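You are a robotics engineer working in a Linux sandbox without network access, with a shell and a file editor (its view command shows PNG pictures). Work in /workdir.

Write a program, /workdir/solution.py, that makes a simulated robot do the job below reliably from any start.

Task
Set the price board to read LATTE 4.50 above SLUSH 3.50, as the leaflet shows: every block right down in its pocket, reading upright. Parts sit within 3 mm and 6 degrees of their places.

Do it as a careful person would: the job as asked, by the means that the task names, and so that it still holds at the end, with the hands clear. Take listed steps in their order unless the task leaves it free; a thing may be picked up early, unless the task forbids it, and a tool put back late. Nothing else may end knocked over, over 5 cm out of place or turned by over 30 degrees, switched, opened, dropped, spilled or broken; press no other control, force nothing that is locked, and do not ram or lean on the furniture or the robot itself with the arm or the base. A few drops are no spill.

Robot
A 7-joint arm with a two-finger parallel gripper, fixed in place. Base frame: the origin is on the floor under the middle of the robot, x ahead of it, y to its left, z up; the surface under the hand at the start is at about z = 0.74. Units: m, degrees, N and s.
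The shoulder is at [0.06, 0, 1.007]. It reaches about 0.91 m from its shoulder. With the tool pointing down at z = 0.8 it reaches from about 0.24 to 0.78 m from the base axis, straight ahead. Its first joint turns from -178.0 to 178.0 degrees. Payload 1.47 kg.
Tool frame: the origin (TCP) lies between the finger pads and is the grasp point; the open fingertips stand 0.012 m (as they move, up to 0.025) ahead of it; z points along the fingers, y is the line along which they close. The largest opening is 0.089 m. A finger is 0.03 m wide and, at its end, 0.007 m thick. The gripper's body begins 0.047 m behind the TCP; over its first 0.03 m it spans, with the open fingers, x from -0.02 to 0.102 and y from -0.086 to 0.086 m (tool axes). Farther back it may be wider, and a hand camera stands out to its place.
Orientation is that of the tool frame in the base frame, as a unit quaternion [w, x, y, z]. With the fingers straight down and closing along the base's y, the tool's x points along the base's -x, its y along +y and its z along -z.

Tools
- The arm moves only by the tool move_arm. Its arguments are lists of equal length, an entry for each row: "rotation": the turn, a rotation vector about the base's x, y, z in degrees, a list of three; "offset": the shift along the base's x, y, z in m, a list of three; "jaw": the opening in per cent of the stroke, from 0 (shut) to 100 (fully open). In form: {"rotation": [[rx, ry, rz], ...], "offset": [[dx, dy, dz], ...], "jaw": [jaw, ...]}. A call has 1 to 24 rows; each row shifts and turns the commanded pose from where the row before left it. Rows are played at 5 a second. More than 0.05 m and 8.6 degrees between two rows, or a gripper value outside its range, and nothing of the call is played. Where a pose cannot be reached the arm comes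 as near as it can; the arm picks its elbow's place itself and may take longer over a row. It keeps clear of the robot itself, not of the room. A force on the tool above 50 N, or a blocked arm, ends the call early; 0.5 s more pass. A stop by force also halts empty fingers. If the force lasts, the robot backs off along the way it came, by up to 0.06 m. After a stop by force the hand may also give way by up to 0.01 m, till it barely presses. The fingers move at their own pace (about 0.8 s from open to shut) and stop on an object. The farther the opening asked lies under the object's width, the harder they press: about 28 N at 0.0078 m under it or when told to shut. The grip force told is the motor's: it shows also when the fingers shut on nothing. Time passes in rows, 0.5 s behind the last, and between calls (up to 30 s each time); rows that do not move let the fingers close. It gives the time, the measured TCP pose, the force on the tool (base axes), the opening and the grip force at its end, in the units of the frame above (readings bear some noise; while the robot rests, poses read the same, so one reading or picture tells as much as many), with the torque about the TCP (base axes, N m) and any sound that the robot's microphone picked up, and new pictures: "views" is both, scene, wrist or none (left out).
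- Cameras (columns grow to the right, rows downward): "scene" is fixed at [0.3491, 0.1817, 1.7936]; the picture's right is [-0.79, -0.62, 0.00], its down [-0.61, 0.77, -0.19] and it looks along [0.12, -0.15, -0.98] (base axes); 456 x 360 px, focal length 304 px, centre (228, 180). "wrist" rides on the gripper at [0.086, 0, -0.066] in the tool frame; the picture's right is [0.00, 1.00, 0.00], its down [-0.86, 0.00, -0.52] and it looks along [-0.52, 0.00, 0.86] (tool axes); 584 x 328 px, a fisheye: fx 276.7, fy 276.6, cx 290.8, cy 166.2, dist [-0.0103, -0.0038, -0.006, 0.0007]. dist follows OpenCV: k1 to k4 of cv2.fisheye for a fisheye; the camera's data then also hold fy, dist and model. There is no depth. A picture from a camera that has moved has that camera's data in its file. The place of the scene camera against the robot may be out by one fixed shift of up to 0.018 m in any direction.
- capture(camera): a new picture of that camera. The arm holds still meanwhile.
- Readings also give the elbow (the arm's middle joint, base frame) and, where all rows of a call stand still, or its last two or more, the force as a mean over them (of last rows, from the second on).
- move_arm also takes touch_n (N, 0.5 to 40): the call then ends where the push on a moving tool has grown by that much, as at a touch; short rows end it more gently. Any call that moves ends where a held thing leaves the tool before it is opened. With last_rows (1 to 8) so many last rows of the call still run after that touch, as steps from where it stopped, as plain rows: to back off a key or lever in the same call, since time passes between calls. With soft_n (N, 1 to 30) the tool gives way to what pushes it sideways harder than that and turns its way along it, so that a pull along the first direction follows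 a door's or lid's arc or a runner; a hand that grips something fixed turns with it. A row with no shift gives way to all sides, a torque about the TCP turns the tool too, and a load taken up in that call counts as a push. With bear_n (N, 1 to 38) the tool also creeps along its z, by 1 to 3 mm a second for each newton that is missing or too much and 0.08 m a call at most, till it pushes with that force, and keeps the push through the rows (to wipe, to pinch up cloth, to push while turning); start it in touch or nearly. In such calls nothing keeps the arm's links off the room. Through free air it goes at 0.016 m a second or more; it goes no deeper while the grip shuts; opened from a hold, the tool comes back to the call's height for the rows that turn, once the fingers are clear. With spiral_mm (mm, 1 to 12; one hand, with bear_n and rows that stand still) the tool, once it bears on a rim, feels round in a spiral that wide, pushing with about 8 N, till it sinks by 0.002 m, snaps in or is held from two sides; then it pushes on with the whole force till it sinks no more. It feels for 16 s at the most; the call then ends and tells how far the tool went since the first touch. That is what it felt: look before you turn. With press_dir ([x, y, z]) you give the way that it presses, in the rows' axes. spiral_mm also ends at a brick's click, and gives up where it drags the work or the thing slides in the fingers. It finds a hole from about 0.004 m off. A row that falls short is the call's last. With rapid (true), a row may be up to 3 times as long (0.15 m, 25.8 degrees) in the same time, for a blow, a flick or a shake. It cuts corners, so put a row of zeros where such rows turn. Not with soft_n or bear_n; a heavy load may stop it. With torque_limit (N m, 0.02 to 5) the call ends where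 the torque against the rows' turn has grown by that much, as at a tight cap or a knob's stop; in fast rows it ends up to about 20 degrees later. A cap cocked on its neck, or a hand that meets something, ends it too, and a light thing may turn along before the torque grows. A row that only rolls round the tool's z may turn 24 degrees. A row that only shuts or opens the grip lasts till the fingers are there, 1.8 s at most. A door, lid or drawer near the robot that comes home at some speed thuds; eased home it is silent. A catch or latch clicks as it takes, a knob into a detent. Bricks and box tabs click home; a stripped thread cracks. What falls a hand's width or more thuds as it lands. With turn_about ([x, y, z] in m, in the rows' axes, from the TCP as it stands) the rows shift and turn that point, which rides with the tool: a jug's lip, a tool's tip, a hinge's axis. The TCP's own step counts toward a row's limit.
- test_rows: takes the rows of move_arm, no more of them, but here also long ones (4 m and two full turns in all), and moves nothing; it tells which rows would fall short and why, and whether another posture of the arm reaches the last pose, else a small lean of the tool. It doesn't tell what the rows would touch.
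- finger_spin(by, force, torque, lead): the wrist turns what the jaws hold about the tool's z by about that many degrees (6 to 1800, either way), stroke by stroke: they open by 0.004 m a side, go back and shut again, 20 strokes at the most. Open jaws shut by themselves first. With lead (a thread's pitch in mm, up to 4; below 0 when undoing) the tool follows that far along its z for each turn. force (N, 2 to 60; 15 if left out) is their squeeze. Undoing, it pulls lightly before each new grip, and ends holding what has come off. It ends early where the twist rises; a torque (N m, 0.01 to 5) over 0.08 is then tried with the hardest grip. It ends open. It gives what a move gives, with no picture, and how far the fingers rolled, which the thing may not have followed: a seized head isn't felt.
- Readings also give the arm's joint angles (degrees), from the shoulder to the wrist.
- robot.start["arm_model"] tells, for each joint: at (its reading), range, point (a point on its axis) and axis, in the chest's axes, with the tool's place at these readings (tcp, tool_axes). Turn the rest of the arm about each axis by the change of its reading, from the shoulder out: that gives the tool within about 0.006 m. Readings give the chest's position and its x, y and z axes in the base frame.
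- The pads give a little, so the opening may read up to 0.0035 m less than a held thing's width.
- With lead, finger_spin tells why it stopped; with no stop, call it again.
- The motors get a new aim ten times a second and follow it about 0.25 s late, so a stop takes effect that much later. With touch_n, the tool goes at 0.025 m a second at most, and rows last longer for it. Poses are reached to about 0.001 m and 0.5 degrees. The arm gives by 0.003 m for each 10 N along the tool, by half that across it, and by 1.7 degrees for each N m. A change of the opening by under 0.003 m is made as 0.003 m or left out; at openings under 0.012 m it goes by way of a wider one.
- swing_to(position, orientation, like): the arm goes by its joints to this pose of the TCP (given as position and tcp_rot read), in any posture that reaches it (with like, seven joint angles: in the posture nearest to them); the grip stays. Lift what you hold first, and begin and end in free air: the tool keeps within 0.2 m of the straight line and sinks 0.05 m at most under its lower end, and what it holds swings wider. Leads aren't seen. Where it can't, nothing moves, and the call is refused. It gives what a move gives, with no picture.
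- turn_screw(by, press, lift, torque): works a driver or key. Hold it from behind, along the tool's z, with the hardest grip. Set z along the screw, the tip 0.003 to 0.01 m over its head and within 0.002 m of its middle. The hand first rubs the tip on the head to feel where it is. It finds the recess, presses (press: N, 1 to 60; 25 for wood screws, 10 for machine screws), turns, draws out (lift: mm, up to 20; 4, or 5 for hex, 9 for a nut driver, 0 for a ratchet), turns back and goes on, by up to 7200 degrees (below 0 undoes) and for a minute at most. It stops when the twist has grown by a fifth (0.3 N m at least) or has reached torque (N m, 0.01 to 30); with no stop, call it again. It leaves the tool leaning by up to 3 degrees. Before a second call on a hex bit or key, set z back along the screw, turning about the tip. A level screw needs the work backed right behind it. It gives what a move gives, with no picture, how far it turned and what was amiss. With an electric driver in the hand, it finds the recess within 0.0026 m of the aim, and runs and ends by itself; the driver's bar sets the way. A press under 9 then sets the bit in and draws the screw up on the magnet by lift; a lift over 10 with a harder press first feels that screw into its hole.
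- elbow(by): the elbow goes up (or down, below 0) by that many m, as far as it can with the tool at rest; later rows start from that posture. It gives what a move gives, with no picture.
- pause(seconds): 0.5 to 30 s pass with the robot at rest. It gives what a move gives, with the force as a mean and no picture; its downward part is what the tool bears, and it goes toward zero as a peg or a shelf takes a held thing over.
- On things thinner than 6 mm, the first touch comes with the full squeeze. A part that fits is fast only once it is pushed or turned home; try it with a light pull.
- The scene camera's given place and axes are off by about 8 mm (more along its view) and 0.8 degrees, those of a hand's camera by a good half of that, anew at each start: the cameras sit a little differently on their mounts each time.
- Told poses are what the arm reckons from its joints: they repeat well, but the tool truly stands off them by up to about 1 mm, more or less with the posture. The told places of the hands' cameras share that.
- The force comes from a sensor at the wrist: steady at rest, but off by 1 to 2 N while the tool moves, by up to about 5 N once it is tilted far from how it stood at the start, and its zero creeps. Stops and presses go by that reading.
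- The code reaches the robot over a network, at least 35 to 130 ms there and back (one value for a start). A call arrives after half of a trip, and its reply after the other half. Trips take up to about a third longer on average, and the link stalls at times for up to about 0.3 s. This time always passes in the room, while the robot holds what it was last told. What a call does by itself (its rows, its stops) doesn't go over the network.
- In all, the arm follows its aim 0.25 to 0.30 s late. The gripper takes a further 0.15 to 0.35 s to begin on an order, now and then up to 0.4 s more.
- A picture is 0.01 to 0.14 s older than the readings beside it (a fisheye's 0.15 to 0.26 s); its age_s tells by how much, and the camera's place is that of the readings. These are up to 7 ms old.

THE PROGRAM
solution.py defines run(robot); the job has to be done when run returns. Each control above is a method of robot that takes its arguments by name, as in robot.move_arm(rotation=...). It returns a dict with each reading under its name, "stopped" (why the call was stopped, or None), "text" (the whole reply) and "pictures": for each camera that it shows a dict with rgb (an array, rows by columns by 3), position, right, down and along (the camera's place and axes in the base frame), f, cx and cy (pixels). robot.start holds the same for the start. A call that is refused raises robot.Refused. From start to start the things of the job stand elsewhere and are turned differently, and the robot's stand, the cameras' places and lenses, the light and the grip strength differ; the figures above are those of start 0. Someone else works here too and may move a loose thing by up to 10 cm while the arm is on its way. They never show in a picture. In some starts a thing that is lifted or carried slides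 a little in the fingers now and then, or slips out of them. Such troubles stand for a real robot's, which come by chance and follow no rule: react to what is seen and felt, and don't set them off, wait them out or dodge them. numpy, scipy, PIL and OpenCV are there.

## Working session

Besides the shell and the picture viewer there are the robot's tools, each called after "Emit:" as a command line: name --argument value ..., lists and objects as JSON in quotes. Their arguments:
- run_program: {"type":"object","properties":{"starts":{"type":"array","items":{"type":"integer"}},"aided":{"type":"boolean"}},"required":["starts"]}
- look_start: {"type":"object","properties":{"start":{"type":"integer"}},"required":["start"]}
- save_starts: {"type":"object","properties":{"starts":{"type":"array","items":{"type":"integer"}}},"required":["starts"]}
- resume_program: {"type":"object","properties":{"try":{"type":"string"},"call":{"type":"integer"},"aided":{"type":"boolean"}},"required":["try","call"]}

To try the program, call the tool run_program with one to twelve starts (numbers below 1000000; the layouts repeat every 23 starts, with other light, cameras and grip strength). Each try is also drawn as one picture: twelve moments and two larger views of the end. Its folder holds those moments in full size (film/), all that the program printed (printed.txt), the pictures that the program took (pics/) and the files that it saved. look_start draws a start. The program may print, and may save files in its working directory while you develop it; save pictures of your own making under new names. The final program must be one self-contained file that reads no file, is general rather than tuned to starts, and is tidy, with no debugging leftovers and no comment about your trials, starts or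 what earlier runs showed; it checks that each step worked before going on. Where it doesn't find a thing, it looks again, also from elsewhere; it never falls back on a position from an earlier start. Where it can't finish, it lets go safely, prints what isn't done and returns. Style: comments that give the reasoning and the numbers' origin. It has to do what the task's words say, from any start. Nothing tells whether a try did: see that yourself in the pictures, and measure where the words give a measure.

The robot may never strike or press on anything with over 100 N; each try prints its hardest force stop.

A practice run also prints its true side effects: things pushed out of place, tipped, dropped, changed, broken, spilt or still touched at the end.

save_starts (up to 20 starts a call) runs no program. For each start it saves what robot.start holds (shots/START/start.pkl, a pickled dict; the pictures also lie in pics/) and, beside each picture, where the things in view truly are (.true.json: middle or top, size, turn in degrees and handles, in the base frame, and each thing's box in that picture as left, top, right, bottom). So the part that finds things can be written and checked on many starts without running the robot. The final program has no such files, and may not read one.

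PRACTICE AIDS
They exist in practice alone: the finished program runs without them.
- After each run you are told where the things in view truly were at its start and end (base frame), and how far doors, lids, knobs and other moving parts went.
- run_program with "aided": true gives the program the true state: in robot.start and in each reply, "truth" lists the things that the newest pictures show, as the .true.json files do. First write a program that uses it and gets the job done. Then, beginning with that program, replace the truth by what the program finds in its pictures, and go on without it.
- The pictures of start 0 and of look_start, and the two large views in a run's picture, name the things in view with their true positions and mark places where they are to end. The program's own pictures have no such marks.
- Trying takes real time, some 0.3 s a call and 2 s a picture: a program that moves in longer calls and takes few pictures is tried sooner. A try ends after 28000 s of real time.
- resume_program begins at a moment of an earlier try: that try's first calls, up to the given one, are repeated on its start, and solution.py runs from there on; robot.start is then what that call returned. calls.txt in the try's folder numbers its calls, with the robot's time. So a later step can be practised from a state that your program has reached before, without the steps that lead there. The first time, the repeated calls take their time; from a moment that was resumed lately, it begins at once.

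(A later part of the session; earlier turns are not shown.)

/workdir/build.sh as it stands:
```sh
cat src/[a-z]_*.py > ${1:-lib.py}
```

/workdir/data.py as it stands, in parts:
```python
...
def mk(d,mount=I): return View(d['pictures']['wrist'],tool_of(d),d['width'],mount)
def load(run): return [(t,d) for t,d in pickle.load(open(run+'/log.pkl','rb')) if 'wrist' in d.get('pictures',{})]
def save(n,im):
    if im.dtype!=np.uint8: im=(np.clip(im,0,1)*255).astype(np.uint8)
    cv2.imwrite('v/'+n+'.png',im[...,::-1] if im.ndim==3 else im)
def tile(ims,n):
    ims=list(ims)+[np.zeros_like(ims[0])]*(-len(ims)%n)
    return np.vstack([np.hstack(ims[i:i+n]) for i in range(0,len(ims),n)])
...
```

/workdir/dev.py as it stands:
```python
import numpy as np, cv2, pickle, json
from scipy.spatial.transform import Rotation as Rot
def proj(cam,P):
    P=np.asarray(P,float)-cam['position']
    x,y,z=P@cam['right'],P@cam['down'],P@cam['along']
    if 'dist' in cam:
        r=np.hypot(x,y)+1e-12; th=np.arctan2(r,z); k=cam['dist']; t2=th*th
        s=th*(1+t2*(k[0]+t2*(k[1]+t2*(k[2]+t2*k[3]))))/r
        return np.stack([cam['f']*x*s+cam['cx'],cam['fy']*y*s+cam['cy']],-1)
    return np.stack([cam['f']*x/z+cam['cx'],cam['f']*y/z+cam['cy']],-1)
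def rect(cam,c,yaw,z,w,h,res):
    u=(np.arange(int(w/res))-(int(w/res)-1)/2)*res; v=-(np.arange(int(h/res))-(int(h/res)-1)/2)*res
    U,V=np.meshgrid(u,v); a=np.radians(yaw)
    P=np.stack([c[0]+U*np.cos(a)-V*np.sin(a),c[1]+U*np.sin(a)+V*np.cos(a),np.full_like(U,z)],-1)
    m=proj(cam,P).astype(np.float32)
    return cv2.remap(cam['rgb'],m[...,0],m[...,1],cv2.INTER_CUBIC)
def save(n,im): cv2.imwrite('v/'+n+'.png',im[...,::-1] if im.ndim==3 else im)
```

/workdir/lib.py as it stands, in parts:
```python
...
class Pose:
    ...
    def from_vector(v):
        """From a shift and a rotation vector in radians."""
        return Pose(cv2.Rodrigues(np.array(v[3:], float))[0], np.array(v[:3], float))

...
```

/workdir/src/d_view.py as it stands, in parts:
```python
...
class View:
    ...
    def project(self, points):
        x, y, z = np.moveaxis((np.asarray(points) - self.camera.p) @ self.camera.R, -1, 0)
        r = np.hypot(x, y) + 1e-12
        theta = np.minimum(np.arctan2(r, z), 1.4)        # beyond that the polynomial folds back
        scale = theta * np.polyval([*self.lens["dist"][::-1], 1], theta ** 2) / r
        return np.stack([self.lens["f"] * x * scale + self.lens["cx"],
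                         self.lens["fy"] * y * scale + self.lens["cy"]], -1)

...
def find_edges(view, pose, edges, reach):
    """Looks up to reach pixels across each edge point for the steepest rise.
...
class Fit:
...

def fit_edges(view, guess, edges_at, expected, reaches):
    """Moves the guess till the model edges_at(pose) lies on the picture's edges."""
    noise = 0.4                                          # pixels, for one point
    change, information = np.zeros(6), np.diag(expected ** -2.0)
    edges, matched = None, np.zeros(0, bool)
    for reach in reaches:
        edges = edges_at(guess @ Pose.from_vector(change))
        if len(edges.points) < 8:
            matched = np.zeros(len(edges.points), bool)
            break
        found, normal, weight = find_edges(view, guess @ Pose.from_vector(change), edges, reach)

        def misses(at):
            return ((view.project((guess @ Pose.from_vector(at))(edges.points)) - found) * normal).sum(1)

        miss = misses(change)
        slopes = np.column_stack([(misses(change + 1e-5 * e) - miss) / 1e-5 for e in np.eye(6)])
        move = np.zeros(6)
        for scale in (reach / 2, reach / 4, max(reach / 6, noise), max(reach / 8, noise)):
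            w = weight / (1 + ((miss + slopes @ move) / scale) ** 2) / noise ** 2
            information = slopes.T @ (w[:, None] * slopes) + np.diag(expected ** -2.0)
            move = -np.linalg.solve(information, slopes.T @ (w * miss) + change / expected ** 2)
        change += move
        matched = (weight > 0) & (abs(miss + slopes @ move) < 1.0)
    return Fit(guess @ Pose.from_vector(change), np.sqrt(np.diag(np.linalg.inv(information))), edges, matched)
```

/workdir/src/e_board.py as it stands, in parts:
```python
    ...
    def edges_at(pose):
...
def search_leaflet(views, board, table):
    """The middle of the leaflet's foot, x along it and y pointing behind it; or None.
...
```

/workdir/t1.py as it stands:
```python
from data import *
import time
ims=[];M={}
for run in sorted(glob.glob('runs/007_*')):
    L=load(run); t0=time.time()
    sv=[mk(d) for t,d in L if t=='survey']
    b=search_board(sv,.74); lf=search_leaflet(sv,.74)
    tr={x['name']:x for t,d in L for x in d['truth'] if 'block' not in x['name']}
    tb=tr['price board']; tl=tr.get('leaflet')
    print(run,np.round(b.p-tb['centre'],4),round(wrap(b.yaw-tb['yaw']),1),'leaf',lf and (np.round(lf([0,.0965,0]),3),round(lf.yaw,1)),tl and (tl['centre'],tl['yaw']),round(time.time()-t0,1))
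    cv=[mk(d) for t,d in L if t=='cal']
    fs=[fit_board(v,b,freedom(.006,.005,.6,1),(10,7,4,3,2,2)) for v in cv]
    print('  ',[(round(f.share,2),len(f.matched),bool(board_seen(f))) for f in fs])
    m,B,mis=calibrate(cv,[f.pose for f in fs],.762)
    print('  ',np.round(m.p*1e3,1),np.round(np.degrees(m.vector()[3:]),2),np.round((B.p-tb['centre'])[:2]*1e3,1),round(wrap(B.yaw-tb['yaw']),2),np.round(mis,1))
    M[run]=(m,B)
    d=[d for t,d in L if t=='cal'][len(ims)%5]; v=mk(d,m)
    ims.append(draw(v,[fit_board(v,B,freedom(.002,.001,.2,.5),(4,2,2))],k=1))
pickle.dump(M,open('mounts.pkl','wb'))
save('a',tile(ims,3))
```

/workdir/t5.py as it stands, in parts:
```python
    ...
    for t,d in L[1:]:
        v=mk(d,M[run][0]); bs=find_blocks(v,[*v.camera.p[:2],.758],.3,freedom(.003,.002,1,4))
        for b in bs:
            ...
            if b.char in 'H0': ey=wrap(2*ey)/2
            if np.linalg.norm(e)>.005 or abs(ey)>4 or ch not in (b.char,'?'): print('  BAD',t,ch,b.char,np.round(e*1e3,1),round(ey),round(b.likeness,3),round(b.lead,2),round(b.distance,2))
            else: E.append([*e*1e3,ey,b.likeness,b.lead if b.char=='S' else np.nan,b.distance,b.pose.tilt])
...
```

```bash
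cd /workdir; python3 - <<'EOF'
s=open('src/d_view.py').read()
i=s.index('def fit_edges')
s=s[:i]+'''def fit_edges(view, guess, edges_at, expected, reaches):
    """Moves the guess till the model edges_at(pose) lies on the picture's edges.

    Besides the pose, each signal gets a shift of all its edges: bright areas bleed into
    dark ones by a fraction of a pixel, which would otherwise pass for a change of distance.
    """
    noise, bleed = 0.4, 0.3                              # pixels
    stiffness = np.r_[expected, [bleed] * 3] ** -2.0
    change, information = np.zeros(9), np.diag(stiffness)
    for reach in reaches:
        edges = edges_at(guess @ Pose.from_vector(change[:6]))
        matched = np.zeros(len(edges.points), bool)
        if len(edges.points) < 8:
            break
        found, normal, weight = find_edges(view, guess @ Pose.from_vector(change[:6]), edges, reach)

        def misses(at):
            pixels = view.project((guess @ Pose.from_vector(at[:6]))(edges.points))
            return ((pixels - found) * normal).sum(1) + at[6 + edges.signal]

        miss = misses(change)
        slopes = np.column_stack([(misses(change + 1e-5 * e) - miss) / 1e-5 for e in np.eye(9)])
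        move = np.zeros(9)
        for scale in (reach / 2, reach / 4, max(reach / 6, noise), max(reach / 8, noise)):
            w = weight / (1 + ((miss + slopes @ move) / scale) ** 2) / noise ** 2
            information = slopes.T @ (w[:, None] * slopes) + np.diag(stiffness)
            move = -np.linalg.solve(information, slopes.T @ (w * miss) + stiffness * change)
        change += move
        matched = (weight > 0) & (abs(miss + slopes @ move) < 1.0)
    spread = np.sqrt(np.diag(np.linalg.inv(information)))[:6]
    return Fit(guess @ Pose.from_vector(change[:6]), spread, edges, matched)

'''
open('src/d_view.py','w').write(s)
EOF
sh build.sh; python3 t1.py | grep -v -e leaf -e True; sed -i 's/freedom(.003,.002,1,4)/freedom(.003,.002,.2,4)/; s/if np.linalg.norm(e)>.005 or/if b.char=="0" and ch!="0" and np.linalg.norm(e)>.04: continue\n            if np.linalg.norm(e)>.008 or/' t5.py; python3 t5.py | grep -v leaf
python3 - <<'EOF'
from data import *
import dev
M=pickle.load(open('mounts.pkl','rb')); ims=[]
def lines(lf,lean):
    h=.263; c=lambda x,z:(x,lean*z,z)
    P=np.array([c(-.21,0),c(.21,0),c(.21,h),c(-.21,h),c(-.21,0)])
    return lf(np.vstack([np.linspace(a,b,20) for a,b in zip(P,P[1:])]))
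for run in ('runs/007_start18','runs/007_start6','runs/007_start13'):
    L=load(run); lf=search_leaflet([mk(d,M[run][0]) for t,d in L if t=='survey'],M[run][1],.74)
    sc=L[0][1]['pictures']['scene']; im=cv2.resize(sc['rgb'],None,fx=2,fy=2)
    for lean,col in ((.364,(255,0,0)),(.53,(0,255,0))): cv2.polylines(im,[np.int32(dev.proj(sc,lines(lf,lean))*2)],False,col,1)
    ims.append(im[:440,:584])
    d=[d for t,d in L if t=='cal'][1]; v=mk(d,M[run][0]); im=np.zeros((440,584,3),np.uint8); im[:328]=d['pictures']['wrist']['rgb']
    d=L[0][1]; v=mk(d,M[run][0]); im[:328]=d['pictures']['wrist']['rgb']
    for lean,col in ((.364,(255,0,0)),(.53,(0,255,0))): cv2.polylines(im,[np.int32(v.project(lines(lf,lean)))],False,col,1)
    ims.append(im)
save('a',tile(ims[0::2]+ims[1::2],3)[:780])
EOF
```

```text
   74 0 0.11
   68 0 0.11
   86 0 0.11
   73 0 0.11
   76 0 0.13
   75 0 0.11
150 [-0.286 -0.413 -0.637 -0.256  0.984  5.11   0.174  0.047] [0.97 1.31 0.59 0.37] [0.902 1.282]
189 [ 0.149 -0.257 -1.006 -0.223  0.985  4.462  0.245  0.054] [1.24 1.98 0.68 0.37] [0.954 2.938]
178 [-0.039  0.093 -0.867 -0.28   0.977  2.874  0.358  0.032] [1.2  1.45 0.53 0.57] [0.942 1.78 ]Traceback (most recent call last):
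  File "/workdir/t1.py", line 7, in <module>
    b=search_board(sv,.74); lf=search_leaflet(sv,.74)
                               ~~~~~~~~~~~~~~^^^^^^^^
TypeError: search_leaflet() missing 1 required positional argument: 'table'
```

View /workdir/v/a.png

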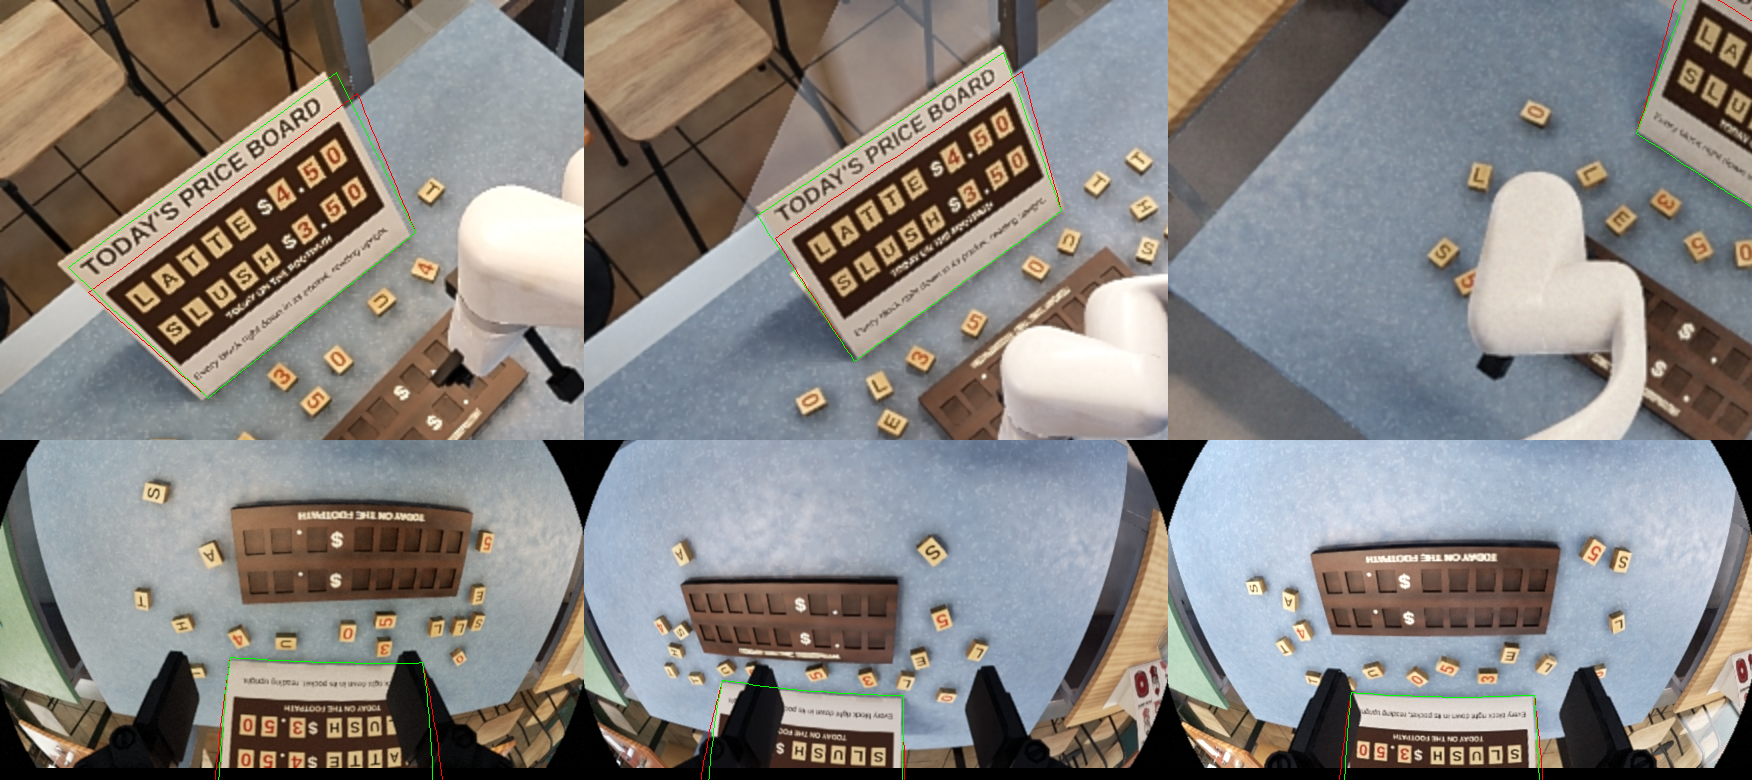

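```bash
cd /workdir && ls && ls src runs && cat build.sh && cat src/a_head.py src/b_geom.py src/c_hand.py && wc src/*
```

```text
F.pkl
build.sh
cal0.pkl
cal1.py
contours.pkl
data.py
dev.py
faces.pkl
feas.py
glyphs.pkl
lib.py
mounts.pkl
pics
runs
shots
solution.py
src
start0
t1.py
t2.py
t3.py
t4.py
t5.py
v
runs:
002_start1
004_start0
005_start0
006_start0
007_start1
007_start13
007_start18
007_start3
007_start5
007_start6

src:
a_head.py
a_iglyphs.py
b_geom.py
c_hand.py
d_view.py
e_board.py
f_blocks.py
cat src/[a-z]_*.py > ${1:-lib.py}
"""Sets the price board to read LATTE 4.50 above SLUSH 3.50.

The blocks are a push fit with about 1 mm of lead-in, which is finer than either the
hand camera's mounting or the arm's reckoning. So the camera is first calibrated on the
board, and each block is aimed from one picture that shows both the held block and its
pocket, in which those errors cancel. A block is pushed into its pocket's mouth, let go,
pressed home with the fingertips and then looked at.

Lengths are in metres and angles in degrees, unless a name or comment says otherwise.
"""
from dataclasses import dataclass

import cv2
import numpy as np
from scipy.interpolate import splev, splprep
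from scipy.ndimage import gaussian_filter1d
from scipy.optimize import least_squares
from scipy.spatial.transform import Rotation

MM = 0.001
UP = np.array([0.0, 0.0, 1.0])

# ------------------------------------------------------------------------- the things
# Sizes were measured in top views made from hand-camera pictures, depths by touch.
# A thing's own frame lies in the middle of its top face: x along the reading
# direction, y towards the head of the letters, z up.
TABLE_GUESS = 0.74                                  # the task's figure; felt at the start
BLOCK = np.array([28, 38, 18]) * MM
BOARD = np.array([390, 160, 22]) * MM
POCKET = np.array([30, 40, 7]) * MM
COLUMNS = np.array([-164.4, -123.4, -82.3, -41.3, -0.3, 70.5, 123.5, 164.5]) * MM
ROWS = np.array([42, -26]) * MM
TEXT = "LATTE450" + "SLUSH350"                      # "$" and "." are printed on the board
POCKETS = np.array([(x, y, 0.0) for y in ROWS for x in COLUMNS])
DOLLARS = np.array([(41.5 * MM, y, 0.0) for y in ROWS])
STANDS_PROUD = BLOCK[2] - POCKET[2]                 # a seated block's top over the board's
LEAFLET_WIDTH, LEAFLET_DEPTH, LEAFLET_HEIGHT = 0.42, 0.195, 0.265
LEAFLET_LEAN = 0.45                                 # its face recedes so much per metre up


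# --------------------------------------------------------------------------- geometry
def wrap(angle):
    return (angle + 180.0) % 360.0 - 180.0


def unit(v):
    return v / (np.linalg.norm(v, axis=-1, keepdims=True) + 1e-12)


def turn(axis, angle):
    return Rotation.from_euler(axis, angle, degrees=True).as_matrix()


@dataclass
class Pose:
    R: np.ndarray
    p: np.ndarray

    @staticmethod
    def level(p, yaw=0.0):
        return Pose(turn("z", yaw), np.array(p, float))

    @staticmethod
    def from_vector(v):
        """From a shift and a rotation vector in radians."""
        return Pose(cv2.Rodrigues(np.array(v[3:], float))[0], np.array(v[:3], float))

    def vector(self):
        return np.r_[self.p, Rotation.from_matrix(self.R).as_rotvec()]

    def __matmul__(self, other):
        return Pose(self.R @ other.R, self.R @ other.p + self.p)

    def __call__(self, points):
        return np.asarray(points) @ self.R.T + self.p

    def inverse(self):
        return Pose(self.R.T, -self.R.T @ self.p)

    def shifted(self, by):
        return Pose(self.R, self.p + by)

    @property
    def yaw(self):
        return np.degrees(np.arctan2(self.R[1, 0], self.R[0, 0]))

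    @property
    def tilt(self):
        return np.degrees(np.arccos(np.clip(abs(self.R[2, 2]), 0, 1)))


def grid(*axes):
    """All combinations of the given coordinates, as rows."""
    return np.stack(np.meshgrid(*axes, indexing="ij"), -1).reshape(-1, len(axes))


def box_corners(size, margin=0.0):
    x, y = size[0] / 2 + margin, size[1] / 2 + margin
    return grid([-x, x], [-y, y], [-size[2], margin])


# --------------------------------------------------------------------------- the hand
STROKE = 0.089
FINGER_WIDTH, FINGER_THICKNESS = 0.030, 0.007


def tip_length(width):
    """How far the fingertips stand ahead of the TCP; they swing on links. Felt on the table."""
    return np.interp(width, [0, 0.028, 0.038, 0.045, 0.053, 0.07, 0.089],
                     [0.0243, 0.0249, 0.0241, 0.0234, 0.0223, 0.0185, 0.012])


def finger_outlines(width):
    """Convex solids in the tool frame that cover the fingers in a picture, with some margin."""
    inner, tip = width / 2 - 2 * MM, tip_length(width)
    solids = []
    for side in (1, -1):
        pad = grid([-0.017, 0.017], [inner, inner + 0.0125], [tip + 2 * MM, tip - 0.04])
        knuckle = grid([-0.017, 0.018], [inner, inner + 0.018], [tip - 0.015, tip - 0.06])
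        link = np.vstack([grid([-0.017, 0.021], [inner, inner + 0.024], [tip - 0.036]),
                          grid([-0.017, 0.021], [inner, 0.075], [-0.05])])
        solids += [part * [1, side, 1] for part in (pad, knuckle, link)]
    return solids

   39   303  1920 src/a_head.py
   28   302  2182 src/a_iglyphs.py
   61   158  1616 src/b_geom.py
   24   145  1081 src/c_hand.py
  208  1235 10205 src/d_view.py
  102   666  5078 src/e_board.py
  152   904  7482 src/f_blocks.py
  614  3713 29564 total
```

```bash
cd /workdir && cat src/d_view.py
```

```text
# --------------------------------------------------------------------------- pictures
class View:
    """A hand-camera picture; mount is the true camera's pose in the told one's frame."""

    def __init__(self, picture, tool, width, mount):
        self.lens = picture
        axes = np.column_stack([picture[k] for k in ("right", "down", "along")])
        self.told = Pose(Rotation.from_matrix(axes).as_matrix(), np.array(picture["position"]))
        self.camera = self.told @ mount
        self.tool = tool
        self.rgb = np.asarray(picture["rgb"], np.float32) / 255
        # The lens blurs light, not pixel values: edges lie true only with gamma undone.
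        light = self.rgb ** 2.2
        self.signals = np.dstack([light.mean(2), light[..., 2], light[..., 0] - 0.7 * light[..., 2]])
        rows, columns = self.rgb.shape[:2]
        u, v = np.meshgrid(np.arange(columns), np.arange(rows))
        # The fisheye's circle ends about 1.05 focal lengths from the centre.
        self.in_lens = np.hypot(u - picture["cx"], v - picture["cy"]) < 1.02 * picture["f"]
        self.in_lens[[0, 1, -2, -1]] = False
        self.clear = self.in_lens & ~self.covered([tool(part) for part in finger_outlines(width)])

    def project(self, points):
        x, y, z = np.moveaxis((np.asarray(points) - self.camera.p) @ self.camera.R, -1, 0)
        r = np.hypot(x, y) + 1e-12
        theta = np.minimum(np.arctan2(r, z), 1.4)        # beyond that the polynomial folds back
        scale = theta * np.polyval([*self.lens["dist"][::-1], 1], theta ** 2) / r
        return np.stack([self.lens["f"] * x * scale + self.lens["cx"],
                         self.lens["fy"] * y * scale + self.lens["cy"]], -1)

    def covered(self, solids):
        """The pixels that convex solids, given by their corners, cover."""
        mask = np.zeros(self.rgb.shape[:2], np.uint8)
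        for corners in solids:
            cv2.fillConvexPoly(mask, cv2.convexHull(np.round(self.project(corners)).astype(np.int32)), 1)
        return mask > 0

    def sample(self, image, points):
        return sample(image, self.project(points))

    def shows(self, points, mask=None):
        return self.sample((self.clear if mask is None else mask).astype(np.float32), points) > 0.99

    def pixel_size(self, point):
        return np.linalg.norm(point - self.camera.p) / self.lens["f"]

    def warmth(self):
        """Red against blue, which shadows leave alone: 0 for the table, 0.3 and more for wood."""
        red, _, blue = np.moveaxis(cv2.GaussianBlur(self.rgb, (0, 0), 0.8), -1, 0)
        warmth = (red - blue) / (red + blue + 0.04)
        return warmth - np.percentile(warmth[self.clear], 20)


def sample(image, pixels):
    """The image at pixel positions of any shape; 0 outside."""
    flat = pixels.reshape(-1, 2).astype(np.float32)
    width = 1024                                         # remap takes only short rows
    padded = np.vstack([flat, np.zeros((-len(flat) % width or width, 2), np.float32)])
    values = cv2.remap(image, padded.reshape(-1, width, 2), None, cv2.INTER_LINEAR)
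    return values.reshape(len(padded), -1)[:len(flat)].reshape(pixels.shape[:-1] + image.shape[2:])


class TopView:
    """A square grid of points on a level plane, row by x and column by y."""

    def __init__(self, middle, half_size, step):
        self.step = step
        ticks = np.arange(-half_size, half_size, step)
        self.points = (grid(ticks, ticks, [0.0]) + middle).reshape(len(ticks), len(ticks), 3)

    def merge(self, views, images):
        """Each point from the view that has it nearest, and where any view has it."""
        nearest = np.full(self.points.shape[:2], np.inf)
        merged = np.zeros(self.points.shape[:2], np.float32)
        for view, image in zip(views, images):
            distance = np.linalg.norm(self.points - view.camera.p, axis=2)
            better = view.shows(self.points) & (distance < nearest)
            merged[better] = view.sample(image, self.points)[better]
            nearest[better] = distance[better]
        return merged, np.isfinite(nearest)

    def best_match(self, image, pattern, radius, yaws):
        """The level pose at which pattern(x, y), a weight in the thing's frame, collects most."""
        ticks = np.arange(-round(radius / self.step), round(radius / self.step) + 1) * self.step
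        around = grid(ticks, ticks, [0.0]).reshape(len(ticks), len(ticks), 3)
        best = (-np.inf, None)
        for yaw in yaws:
            local = around @ turn("z", yaw)
            kernel = pattern(local[..., 0], local[..., 1]).astype(np.float32)
            scores = cv2.filter2D(image, -1, kernel, borderType=cv2.BORDER_CONSTANT)
            if scores.max() > best[0]:
                at = np.unravel_index(scores.argmax(), scores.shape)
                best = (scores.max(), Pose.level(self.points[at], yaw))
        return best


# ----------------------------------------------------------------------- edge fitting
GREY, BLUE, YELLOW = range(3)                            # the planes of View.signals


@dataclass
class Edges:
    """Points on a thing's edges, in its own frame. The signal rises towards across."""
    points: np.ndarray
    along: np.ndarray
    across: np.ndarray
    signal: np.ndarray

    @staticmethod
    def line(start, end, across, signal, count):
        start, end = np.array(start, float), np.array(end, float)
        # The ends are left out: the blur rounds corners.
        points = start + np.outer((np.arange(count) + 1) / (count + 1), end - start)
        return Edges(points, np.tile(unit(end - start), (count, 1)),
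                     np.tile(np.array(across, float), (count, 1)), np.full(count, signal))

    @staticmethod
    def joined(parts):
        return Edges(*(np.concatenate([getattr(part, name) for part in parts])
                       for name in ("points", "along", "across", "signal")))

    def subset(self, keep):
        return Edges(self.points[keep], self.along[keep], self.across[keep], self.signal[keep])


def sides(size):
    """Ends and outward direction of the four sides of a rectangle about the origin."""
    half = np.array([size[0] / 2, size[1] / 2, 0.0])
    for out in np.array([(1, 0, 0), (-1, 0, 0), (0, 1, 0), (0, -1, 0)], float):
        along = np.cross(UP, out)
        yield (out - along) * half, (out + along) * half, out


def find_edges(view, pose, edges, reach):
    """Looks up to reach pixels across each edge point for the steepest rise.

    Gives the pixels found, the directions searched in, and a weight from 0 to 1.
    """
    pixels = view.project(pose(edges.points))
    along = unit(view.project(pose(edges.points + 0.1 * MM * edges.along)) - pixels)
    normal = along[:, ::-1] * [-1, 1]
    rising = view.project(pose(edges.points + 0.1 * MM * edges.across)) - pixels
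    normal *= np.sign((normal * rising).sum(1))[:, None]
    step, rim = 0.25, 8                                  # pixels; samples to spare at each end
    steps = np.arange(-round(reach / step) - rim, round(reach / step) + rim + 1) * step
    spots = (pixels[:, None, None] + steps[None, :, None, None] * normal[:, None, None]
             + np.arange(-1.5, 2)[None, None, :, None] * along[:, None, None])
    each = np.arange(len(pixels))
    values = sample(view.signals, spots).mean(2)
    slope = gaussian_filter1d(values[each, :, edges.signal], 3, axis=1, order=1) / step
    at = slope[:, rim:-rim].argmax(1) + rim
    before, peak, after = (slope[each, at + k] for k in (-1, 0, 1))
    offset = steps[at] + step * np.clip((after - before) / (4 * peak - 2 * before - 2 * after + 1e-9), -1, 1)
    # Noise gives a slope of up to 4 % of the brightness per pixel, a good edge 20 % and more.
    contrast = peak / (values[each, at, GREY] + 0.003)
    weight = np.clip((contrast - 0.04) / 0.16, 0, 1) * (peak > before) * (peak > after)
    return pixels + offset[:, None] * normal, normal, weight


@dataclass
class Fit:
    pose: Pose
    spread: np.ndarray          # standard errors of shift and turn (radians), in the thing's frame
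    edges: Edges
    matched: np.ndarray         # for each edge point: found within a pixel of the fitted pose

    @property
    def share(self):
        return self.matched.mean() if len(self.matched) else 0.0


def freedom(shift, rise, tilt, yaw):
    """How far a pose is expected to be off: sideways, in height, in tilt and in yaw."""
    return np.array([shift, shift, rise, *np.radians([tilt, tilt, yaw])])


def fit_edges(view, guess, edges_at, expected, reaches):
    """Moves the guess till the model edges_at(pose) lies on the picture's edges.

    Besides the pose, each signal gets a shift of all its edges: bright areas bleed into
    dark ones by a fraction of a pixel, which would otherwise pass for a change of distance.
    """
    noise, bleed = 0.4, 0.3                              # pixels
    stiffness = np.r_[expected, [bleed] * 3] ** -2.0
    change, information = np.zeros(9), np.diag(stiffness)
    for reach in reaches:
        edges = edges_at(guess @ Pose.from_vector(change[:6]))
        matched = np.zeros(len(edges.points), bool)
        if len(edges.points) < 8:
            break
        found, normal, weight = find_edges(view, guess @ Pose.from_vector(change[:6]), edges, reach)

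        def misses(at):
            pixels = view.project((guess @ Pose.from_vector(at[:6]))(edges.points))
            return ((pixels - found) * normal).sum(1) + at[6 + edges.signal]

        miss = misses(change)
        slopes = np.column_stack([(misses(change + 1e-5 * e) - miss) / 1e-5 for e in np.eye(9)])
        move = np.zeros(9)
        for scale in (reach / 2, reach / 4, max(reach / 6, noise), max(reach / 8, noise)):
            w = weight / (1 + ((miss + slopes @ move) / scale) ** 2) / noise ** 2
            information = slopes.T @ (w[:, None] * slopes) + np.diag(stiffness)
            move = -np.linalg.solve(information, slopes.T @ (w * miss) + stiffness * change)
        change += move
        matched = (weight > 0) & (abs(miss + slopes @ move) < 1.0)
    spread = np.sqrt(np.diag(np.linalg.inv(information)))[:6]
    return Fit(guess @ Pose.from_vector(change[:6]), spread, edges, matched)
```

```bash
cd /workdir && cat src/e_board.py src/f_blocks.py
```

```text
# -------------------------------------------------------------- the board and leaflet
def pocket_pose(board, index, rise=STANDS_PROUD):
    """Where the top face of a block in that pocket lies."""
    return board @ Pose.level(POCKETS[index] + rise * UP)


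def fit_board(view, guess, expected, reaches, filled=(), hiding=()):
    """Fits the board's outline and the rims of its empty pockets; hiding are blocks' poses."""
    outline = [Edges.line(a, b, out, BLUE, round(np.linalg.norm(a - b) / 0.005)) for a, b, out in sides(BOARD)]
    rims = [Edges.line(a + at, b + at, out, GREY, 7)
            for index, at in enumerate(POCKETS) if index not in filled for a, b, out in sides(POCKET)]
    model = Edges.joined(outline + rims)

    def edges_at(pose):
        blocks = [pocket_pose(pose, index) for index in filled]
        hidden = view.covered([b(box_corners([*BLOCK[:2], STANDS_PROUD], 2 * MM)) for b in blocks]
                              + [b(box_corners(BLOCK, 2 * MM)) for b in hiding])
        sight = unit(pose.inverse()(view.camera.p) - model.points)
        # Seen from outside, the outline is a dull crease rather than an edge against the table.
        usable = (model.signal == GREY) | ((sight * model.across).sum(1) < -0.02)
        # At a glancing angle a pixel spans too much of the board.
        usable &= sight[:, 2] > 0.4
        return model.subset(usable & view.shows(pose(model.points), view.clear & ~hidden))

    return fit_edges(view, guess, edges_at, expected, reaches)


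def board_seen(fit):
    """The outline fits both ways round; the rims only the right one."""
    rims = fit.matched[fit.edges.signal == GREY]
    return fit.matched.sum() >= 30 and fit.share > 0.6 and (len(rims) < 20 or rims.mean() > 0.55)


def search_board(views, table):
    """The board's rough pose: a wood-coloured rectangle of its size, with "$" right of the middle."""
    top = TopView([0.5, 0.0, table + BOARD[2]], 0.7, 4 * MM)
    warmth, seen = top.merge(views, [view.warmth() for view in views])
    wood = (np.clip((warmth - 0.24) / 0.08, -1, 1) * seen).astype(np.float32)

    def pattern(x, y):
        beyond = np.maximum(abs(x) - BOARD[0] / 2, abs(y) - BOARD[1] / 2)
        inside, around = beyond < 0, (beyond >= 0) & (beyond < 0.025)
        return inside / inside.sum() - around / around.sum()

    score, pose = top.best_match(wood, pattern, 0.25, np.arange(0, 180, 3))
    if score < 1.0:                                      # of 2 for a perfect match
        return None
    _, pose = top.best_match(wood, pattern, 0.25, pose.yaw + np.arange(-2, 2.1, 0.5))

    def whiteness(board):
        spots = board(DOLLARS[:, None] + grid([-0.005, 0, 0.005], [-0.008, 0, 0.008], [0.0]))
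        shown = [view.sample(view.rgb[..., 2], spots)[view.shows(spots)] for view in views]
        return np.concatenate(shown + [np.zeros(1)]).mean()

    return max((pose, pose @ Pose.level([0, 0, 0], 180)), key=whiteness)


def search_leaflet(views, board, table):
    """The middle of the leaflet's foot, x along it and y pointing behind it; or None.

    Off the board, it is the one straight step of that length from the table's colour to paper.
    """
    top = TopView([0.5, 0.0, table], 0.7, 4 * MM)
    warmth, seen = top.merge(views, [view.warmth() for view in views])
    seen &= (abs(board.inverse()(top.points)[..., :2]) > BOARD[:2] / 2 + 0.03).any(-1)
    warmth = cv2.GaussianBlur(np.minimum(warmth, 0.3), (0, 0), 0.7)
    step = np.roll(warmth, -2, 0) - np.roll(warmth, 2, 0)
    step = np.clip(step / 0.08, -1, 1) * cv2.erode(seen.astype(np.uint8), np.ones((7, 7)))

    def pattern(x, y):
        line = np.maximum(0, 1 - abs(y) / 0.006)
        foot, past = line * (abs(x) < LEAFLET_WIDTH / 2), line * (abs(abs(x) - LEAFLET_WIDTH / 2 - 0.02) < 0.02)
        return (foot - past) / foot.sum()

    score, pose = top.best_match(step.astype(np.float32), pattern, 0.26, np.arange(-130, -49, 1.0))
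    return pose if score > 0.5 else None


def calibrate(views, boards, board_top):
    """The camera's mount, from the board's pose as fitted in several views.

    Seen from different sides, the board stays level, at its felt height and in one place
    only if the mount is right. Gives the mount, the board and each view's misfit.
    """
    in_camera = [view.camera.inverse() @ board for view, board in zip(views, boards)]
    arm_error = freedom(0.6 * MM, 0.5 * MM, 0.12, 0.1)
    mount_error = np.r_[[6 * MM] * 3, np.radians([0.6] * 3)]

    def unpack(x):
        return Pose.from_vector(x[:6]), Pose.level([x[6], x[7], board_top], np.degrees(x[8]))

    def errors(x):
        mount, board = unpack(x)
        each = [(board.inverse() @ view.told @ mount @ seen).vector() / arm_error
                for view, seen in zip(views, in_camera)]
        return np.concatenate(each + [x[:6] / mount_error])

    start = np.r_[np.zeros(6), boards[-1].p[:2], np.radians(boards[-1].yaw)]
    result = least_squares(errors, start, loss="soft_l1", f_scale=2.0, x_scale=1e-3)
    return (*unpack(result.x), abs(result.fun[:-6]).reshape(-1, 6).max(1))


# ------------------------------------------------------------------------- the blocks
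FACE = np.array([27.5, 37.5]) * MM                       # the top's flat part; its edges are rounded
PRINT_AREA = np.array([24, 32]) * MM                     # holds every glyph, clear of those edges


class Glyph:
    """One character: its ink as a picture, and its outline as edge points."""
    STEP, HALF = 0.25 * MM, 120                          # the ink picture's pixel and half size

    def __init__(self, outlines):
        loops = [np.array([[*map(int, point.split(",")), 0] for point in loop.split()]) * 0.1 * MM
                 for loop in outlines.split("/")]
        ink = np.zeros((2 * self.HALF + 1,) * 2, np.uint8)
        cv2.fillPoly(ink, [np.round(self.pixels(loop) * 16).astype(np.int32) for loop in loops], 1, shift=4)
        self.ink = ink.astype(np.float32)
        self.middle = (np.argwhere(ink).mean(0)[::-1] - self.HALF) * self.STEP
        lines = []
        for loop in loops:
            for start, end in zip(loop, np.roll(loop, -1, 0)):
                out = np.cross(UP, unit(end - start))
                if sample(self.ink, self.pixels((start + end) / 2 + 0.6 * MM * out)) > 0.5:
                    out = -out
                count = max(1, round(np.linalg.norm(end - start) / (2.5 * MM)) - 1)
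                lines.append(Edges.line(start, end, out, GREY, count))
        self.edges = Edges.joined(lines)

    def pixels(self, points):
        return points[..., :2] / self.STEP + self.HALF

    def ink_at(self, points, blur):
        return sample(cv2.GaussianBlur(self.ink, (0, 0), blur / self.STEP), self.pixels(points))


ALPHABET = {char: Glyph(outlines) for char, outlines in GLYPHS.items()}


@dataclass
class Block:
    char: str
    pose: Pose
    likeness: float             # correlation of the face with its glyph, 1 at best
    lead: float                 # the next best reading's misfit over this one's
    distance: float             # from the camera that saw it


class FirstGuess:
    """Every glyph at every 5 degrees about its ink's middle, to compare with a top view."""
    HALF = 24                                            # 1 mm pixels

    def __init__(self):
        ticks = np.arange(-self.HALF, self.HALF + 1) * MM
        around = grid(ticks, ticks, [0.0])
        self.names, inks, areas = [], [], []
        for char, glyph in ALPHABET.items():
            yaws = np.arange(0, 180 if char in SAME_UPSIDE_DOWN else 360, 5)
            local = np.stack([around @ turn("z", yaw) for yaw in yaws]) + [*glyph.middle, 0]
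            self.names += [(char, yaw) for yaw in yaws]
            inks.append(glyph.ink_at(local, 1.3 * MM))
            areas.append((abs(local[..., :2]) < PRINT_AREA / 2).all(-1))
        self.areas = np.concatenate(areas).astype(np.float32)
        self.counts = self.areas.sum(1)
        inks = np.concatenate(inks) * self.areas
        self.inks = unit((inks - (inks.sum(1) / self.counts)[:, None]) * self.areas).astype(np.float32)

    def readings(self, patch):
        """The likeliest (char, yaw) pairs for a patch about a blot of ink."""
        patch = patch.ravel()
        variance = self.areas @ patch ** 2 - (self.areas @ patch) ** 2 / self.counts
        scores = -(self.inks @ patch) / np.sqrt(np.maximum(variance, 1e-9))
        chosen = []
        for k in np.argsort(-scores)[:40]:
            char, yaw = self.names[k]
            is_new = all(char != c or abs(wrap(yaw - y)) > 30 for c, y in chosen)
            if is_new and scores[k] > max(0.55, scores.max() - 0.15) and len(chosen) < 4:
                chosen.append((char, yaw))
        return chosen


FIRST_GUESS = FirstGuess()


def likeness(view, char, pose):
    """How well the face at that pose agrees with the glyph, apart from uneven light."""
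    points = grid(*(np.arange(-size / 2, size / 2, 0.5 * MM) for size in PRINT_AREA), [0.0])
    green = view.sample(view.rgb[..., 1] ** 2.2, pose(points))
    x, y = points[:, :2].T / PRINT_AREA[:, None]
    light = np.column_stack([np.ones_like(x), x, y, x * x, y * y])
    ink = ALPHABET[char].ink_at(points, 1.2 * view.pixel_size(pose.p))

    def left_over(model):
        return np.linalg.norm(green - model @ np.linalg.lstsq(model, green, rcond=None)[0])

    unexplained = left_over(np.column_stack([light, light[:, :3] * ink[:, None]])) / (left_over(light) + 1e-9)
    return np.sqrt(max(0.0, 1 - unexplained ** 2))


def fit_block(view, char, guess, expected, reaches, mask=None):
    """Fits the glyph's outline and those edges of the face that stand against the background."""
    rim = Edges.joined([Edges.line(a, b, -out, YELLOW, 8) for a, b, out in sides(FACE)])

    def edges_at(pose):
        averted = ((pose.inverse()(view.camera.p) - rim.points) * rim.across).sum(1) > 0
        edges = Edges.joined([ALPHABET[char].edges, rim.subset(averted)])
        return edges.subset(view.shows(pose(edges.points), mask))

    return fit_edges(view, guess, edges_at, expected, reaches)


def read_block(view, readings, expected, mask=None):
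    """The best of several (char, rough pose) readings of one face, or None if none is good."""
    fitted = []
    for char, guess in readings:
        reach = np.clip(2.5 * MM / view.pixel_size(guess.p), 2.0, 5.0)
        pose = fit_block(view, char, guess, expected, (reach, reach, 2, 1.5), mask).pose
        fitted.append((likeness(view, char, pose), char, pose))
    fitted.sort(key=lambda entry: -entry[0])
    if not fitted or fitted[0][0] < 0.9:
        return None
    score, char, pose = fitted[0]
    lead = (1 - (fitted[1][0] if len(fitted) > 1 else 0)) / (1 - score + 1e-6)
    return Block(char, pose, score, lead, np.linalg.norm(pose.p - view.camera.p))


def find_blocks(view, middle, half_size, expected, wanted=lambda point: True, mask=None):
    """Reads the faces that lie about level with middle, within half_size of it."""
    top = TopView(middle, half_size, MM)
    pixels = view.project(top.points)
    green = sample(view.rgb[..., 1], pixels)
    mask = view.clear if mask is None else mask
    # Red and black ink are both dark in green; closing the strokes over gives the bare wood.
    bare = cv2.morphologyEx(green, cv2.MORPH_CLOSE, cv2.getStructuringElement(cv2.MORPH_ELLIPSE, (9, 9)))
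    wooden = cv2.dilate(sample(view.warmth(), pixels), np.ones((7, 7))) > 0.2
    pale = bare > 0.6 * np.median(view.rgb[..., 1][view.clear])
    ink = (green < 0.75 * bare) & wooden & pale & (sample(mask.astype(np.float32), pixels) > 0.99)
    _, _, stats, middles = cv2.connectedComponentsWithStats(ink.astype(np.uint8))
    blocks, size = [], 2 * FIRST_GUESS.HALF + 1
    for (_, _, width, height, area), (column, row) in zip(stats[1:], middles[1:]):
        point = top.points[0, 0] + np.array([row, column, 0]) * MM
        if not (50 < area < 500 and 10 < min(width, height) and max(width, height) < 40 and wanted(point)):
            continue
        if unit(view.camera.p - point)[2] < 0.55:        # too aslant to read
            continue
        readings = []
        for char, yaw in FIRST_GUESS.readings(cv2.getRectSubPix(green, (size, size), (column, row))):
            guess = Pose.level(point, yaw) @ Pose.level([*-ALPHABET[char].middle, 0])
            readings.append((char, guess))
        block = read_block(view, readings, expected, mask)
        if block and view.shows(block.pose(box_corners([*PRINT_AREA, 0])), mask).all():
            blocks.append(block)
    return blocks
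```

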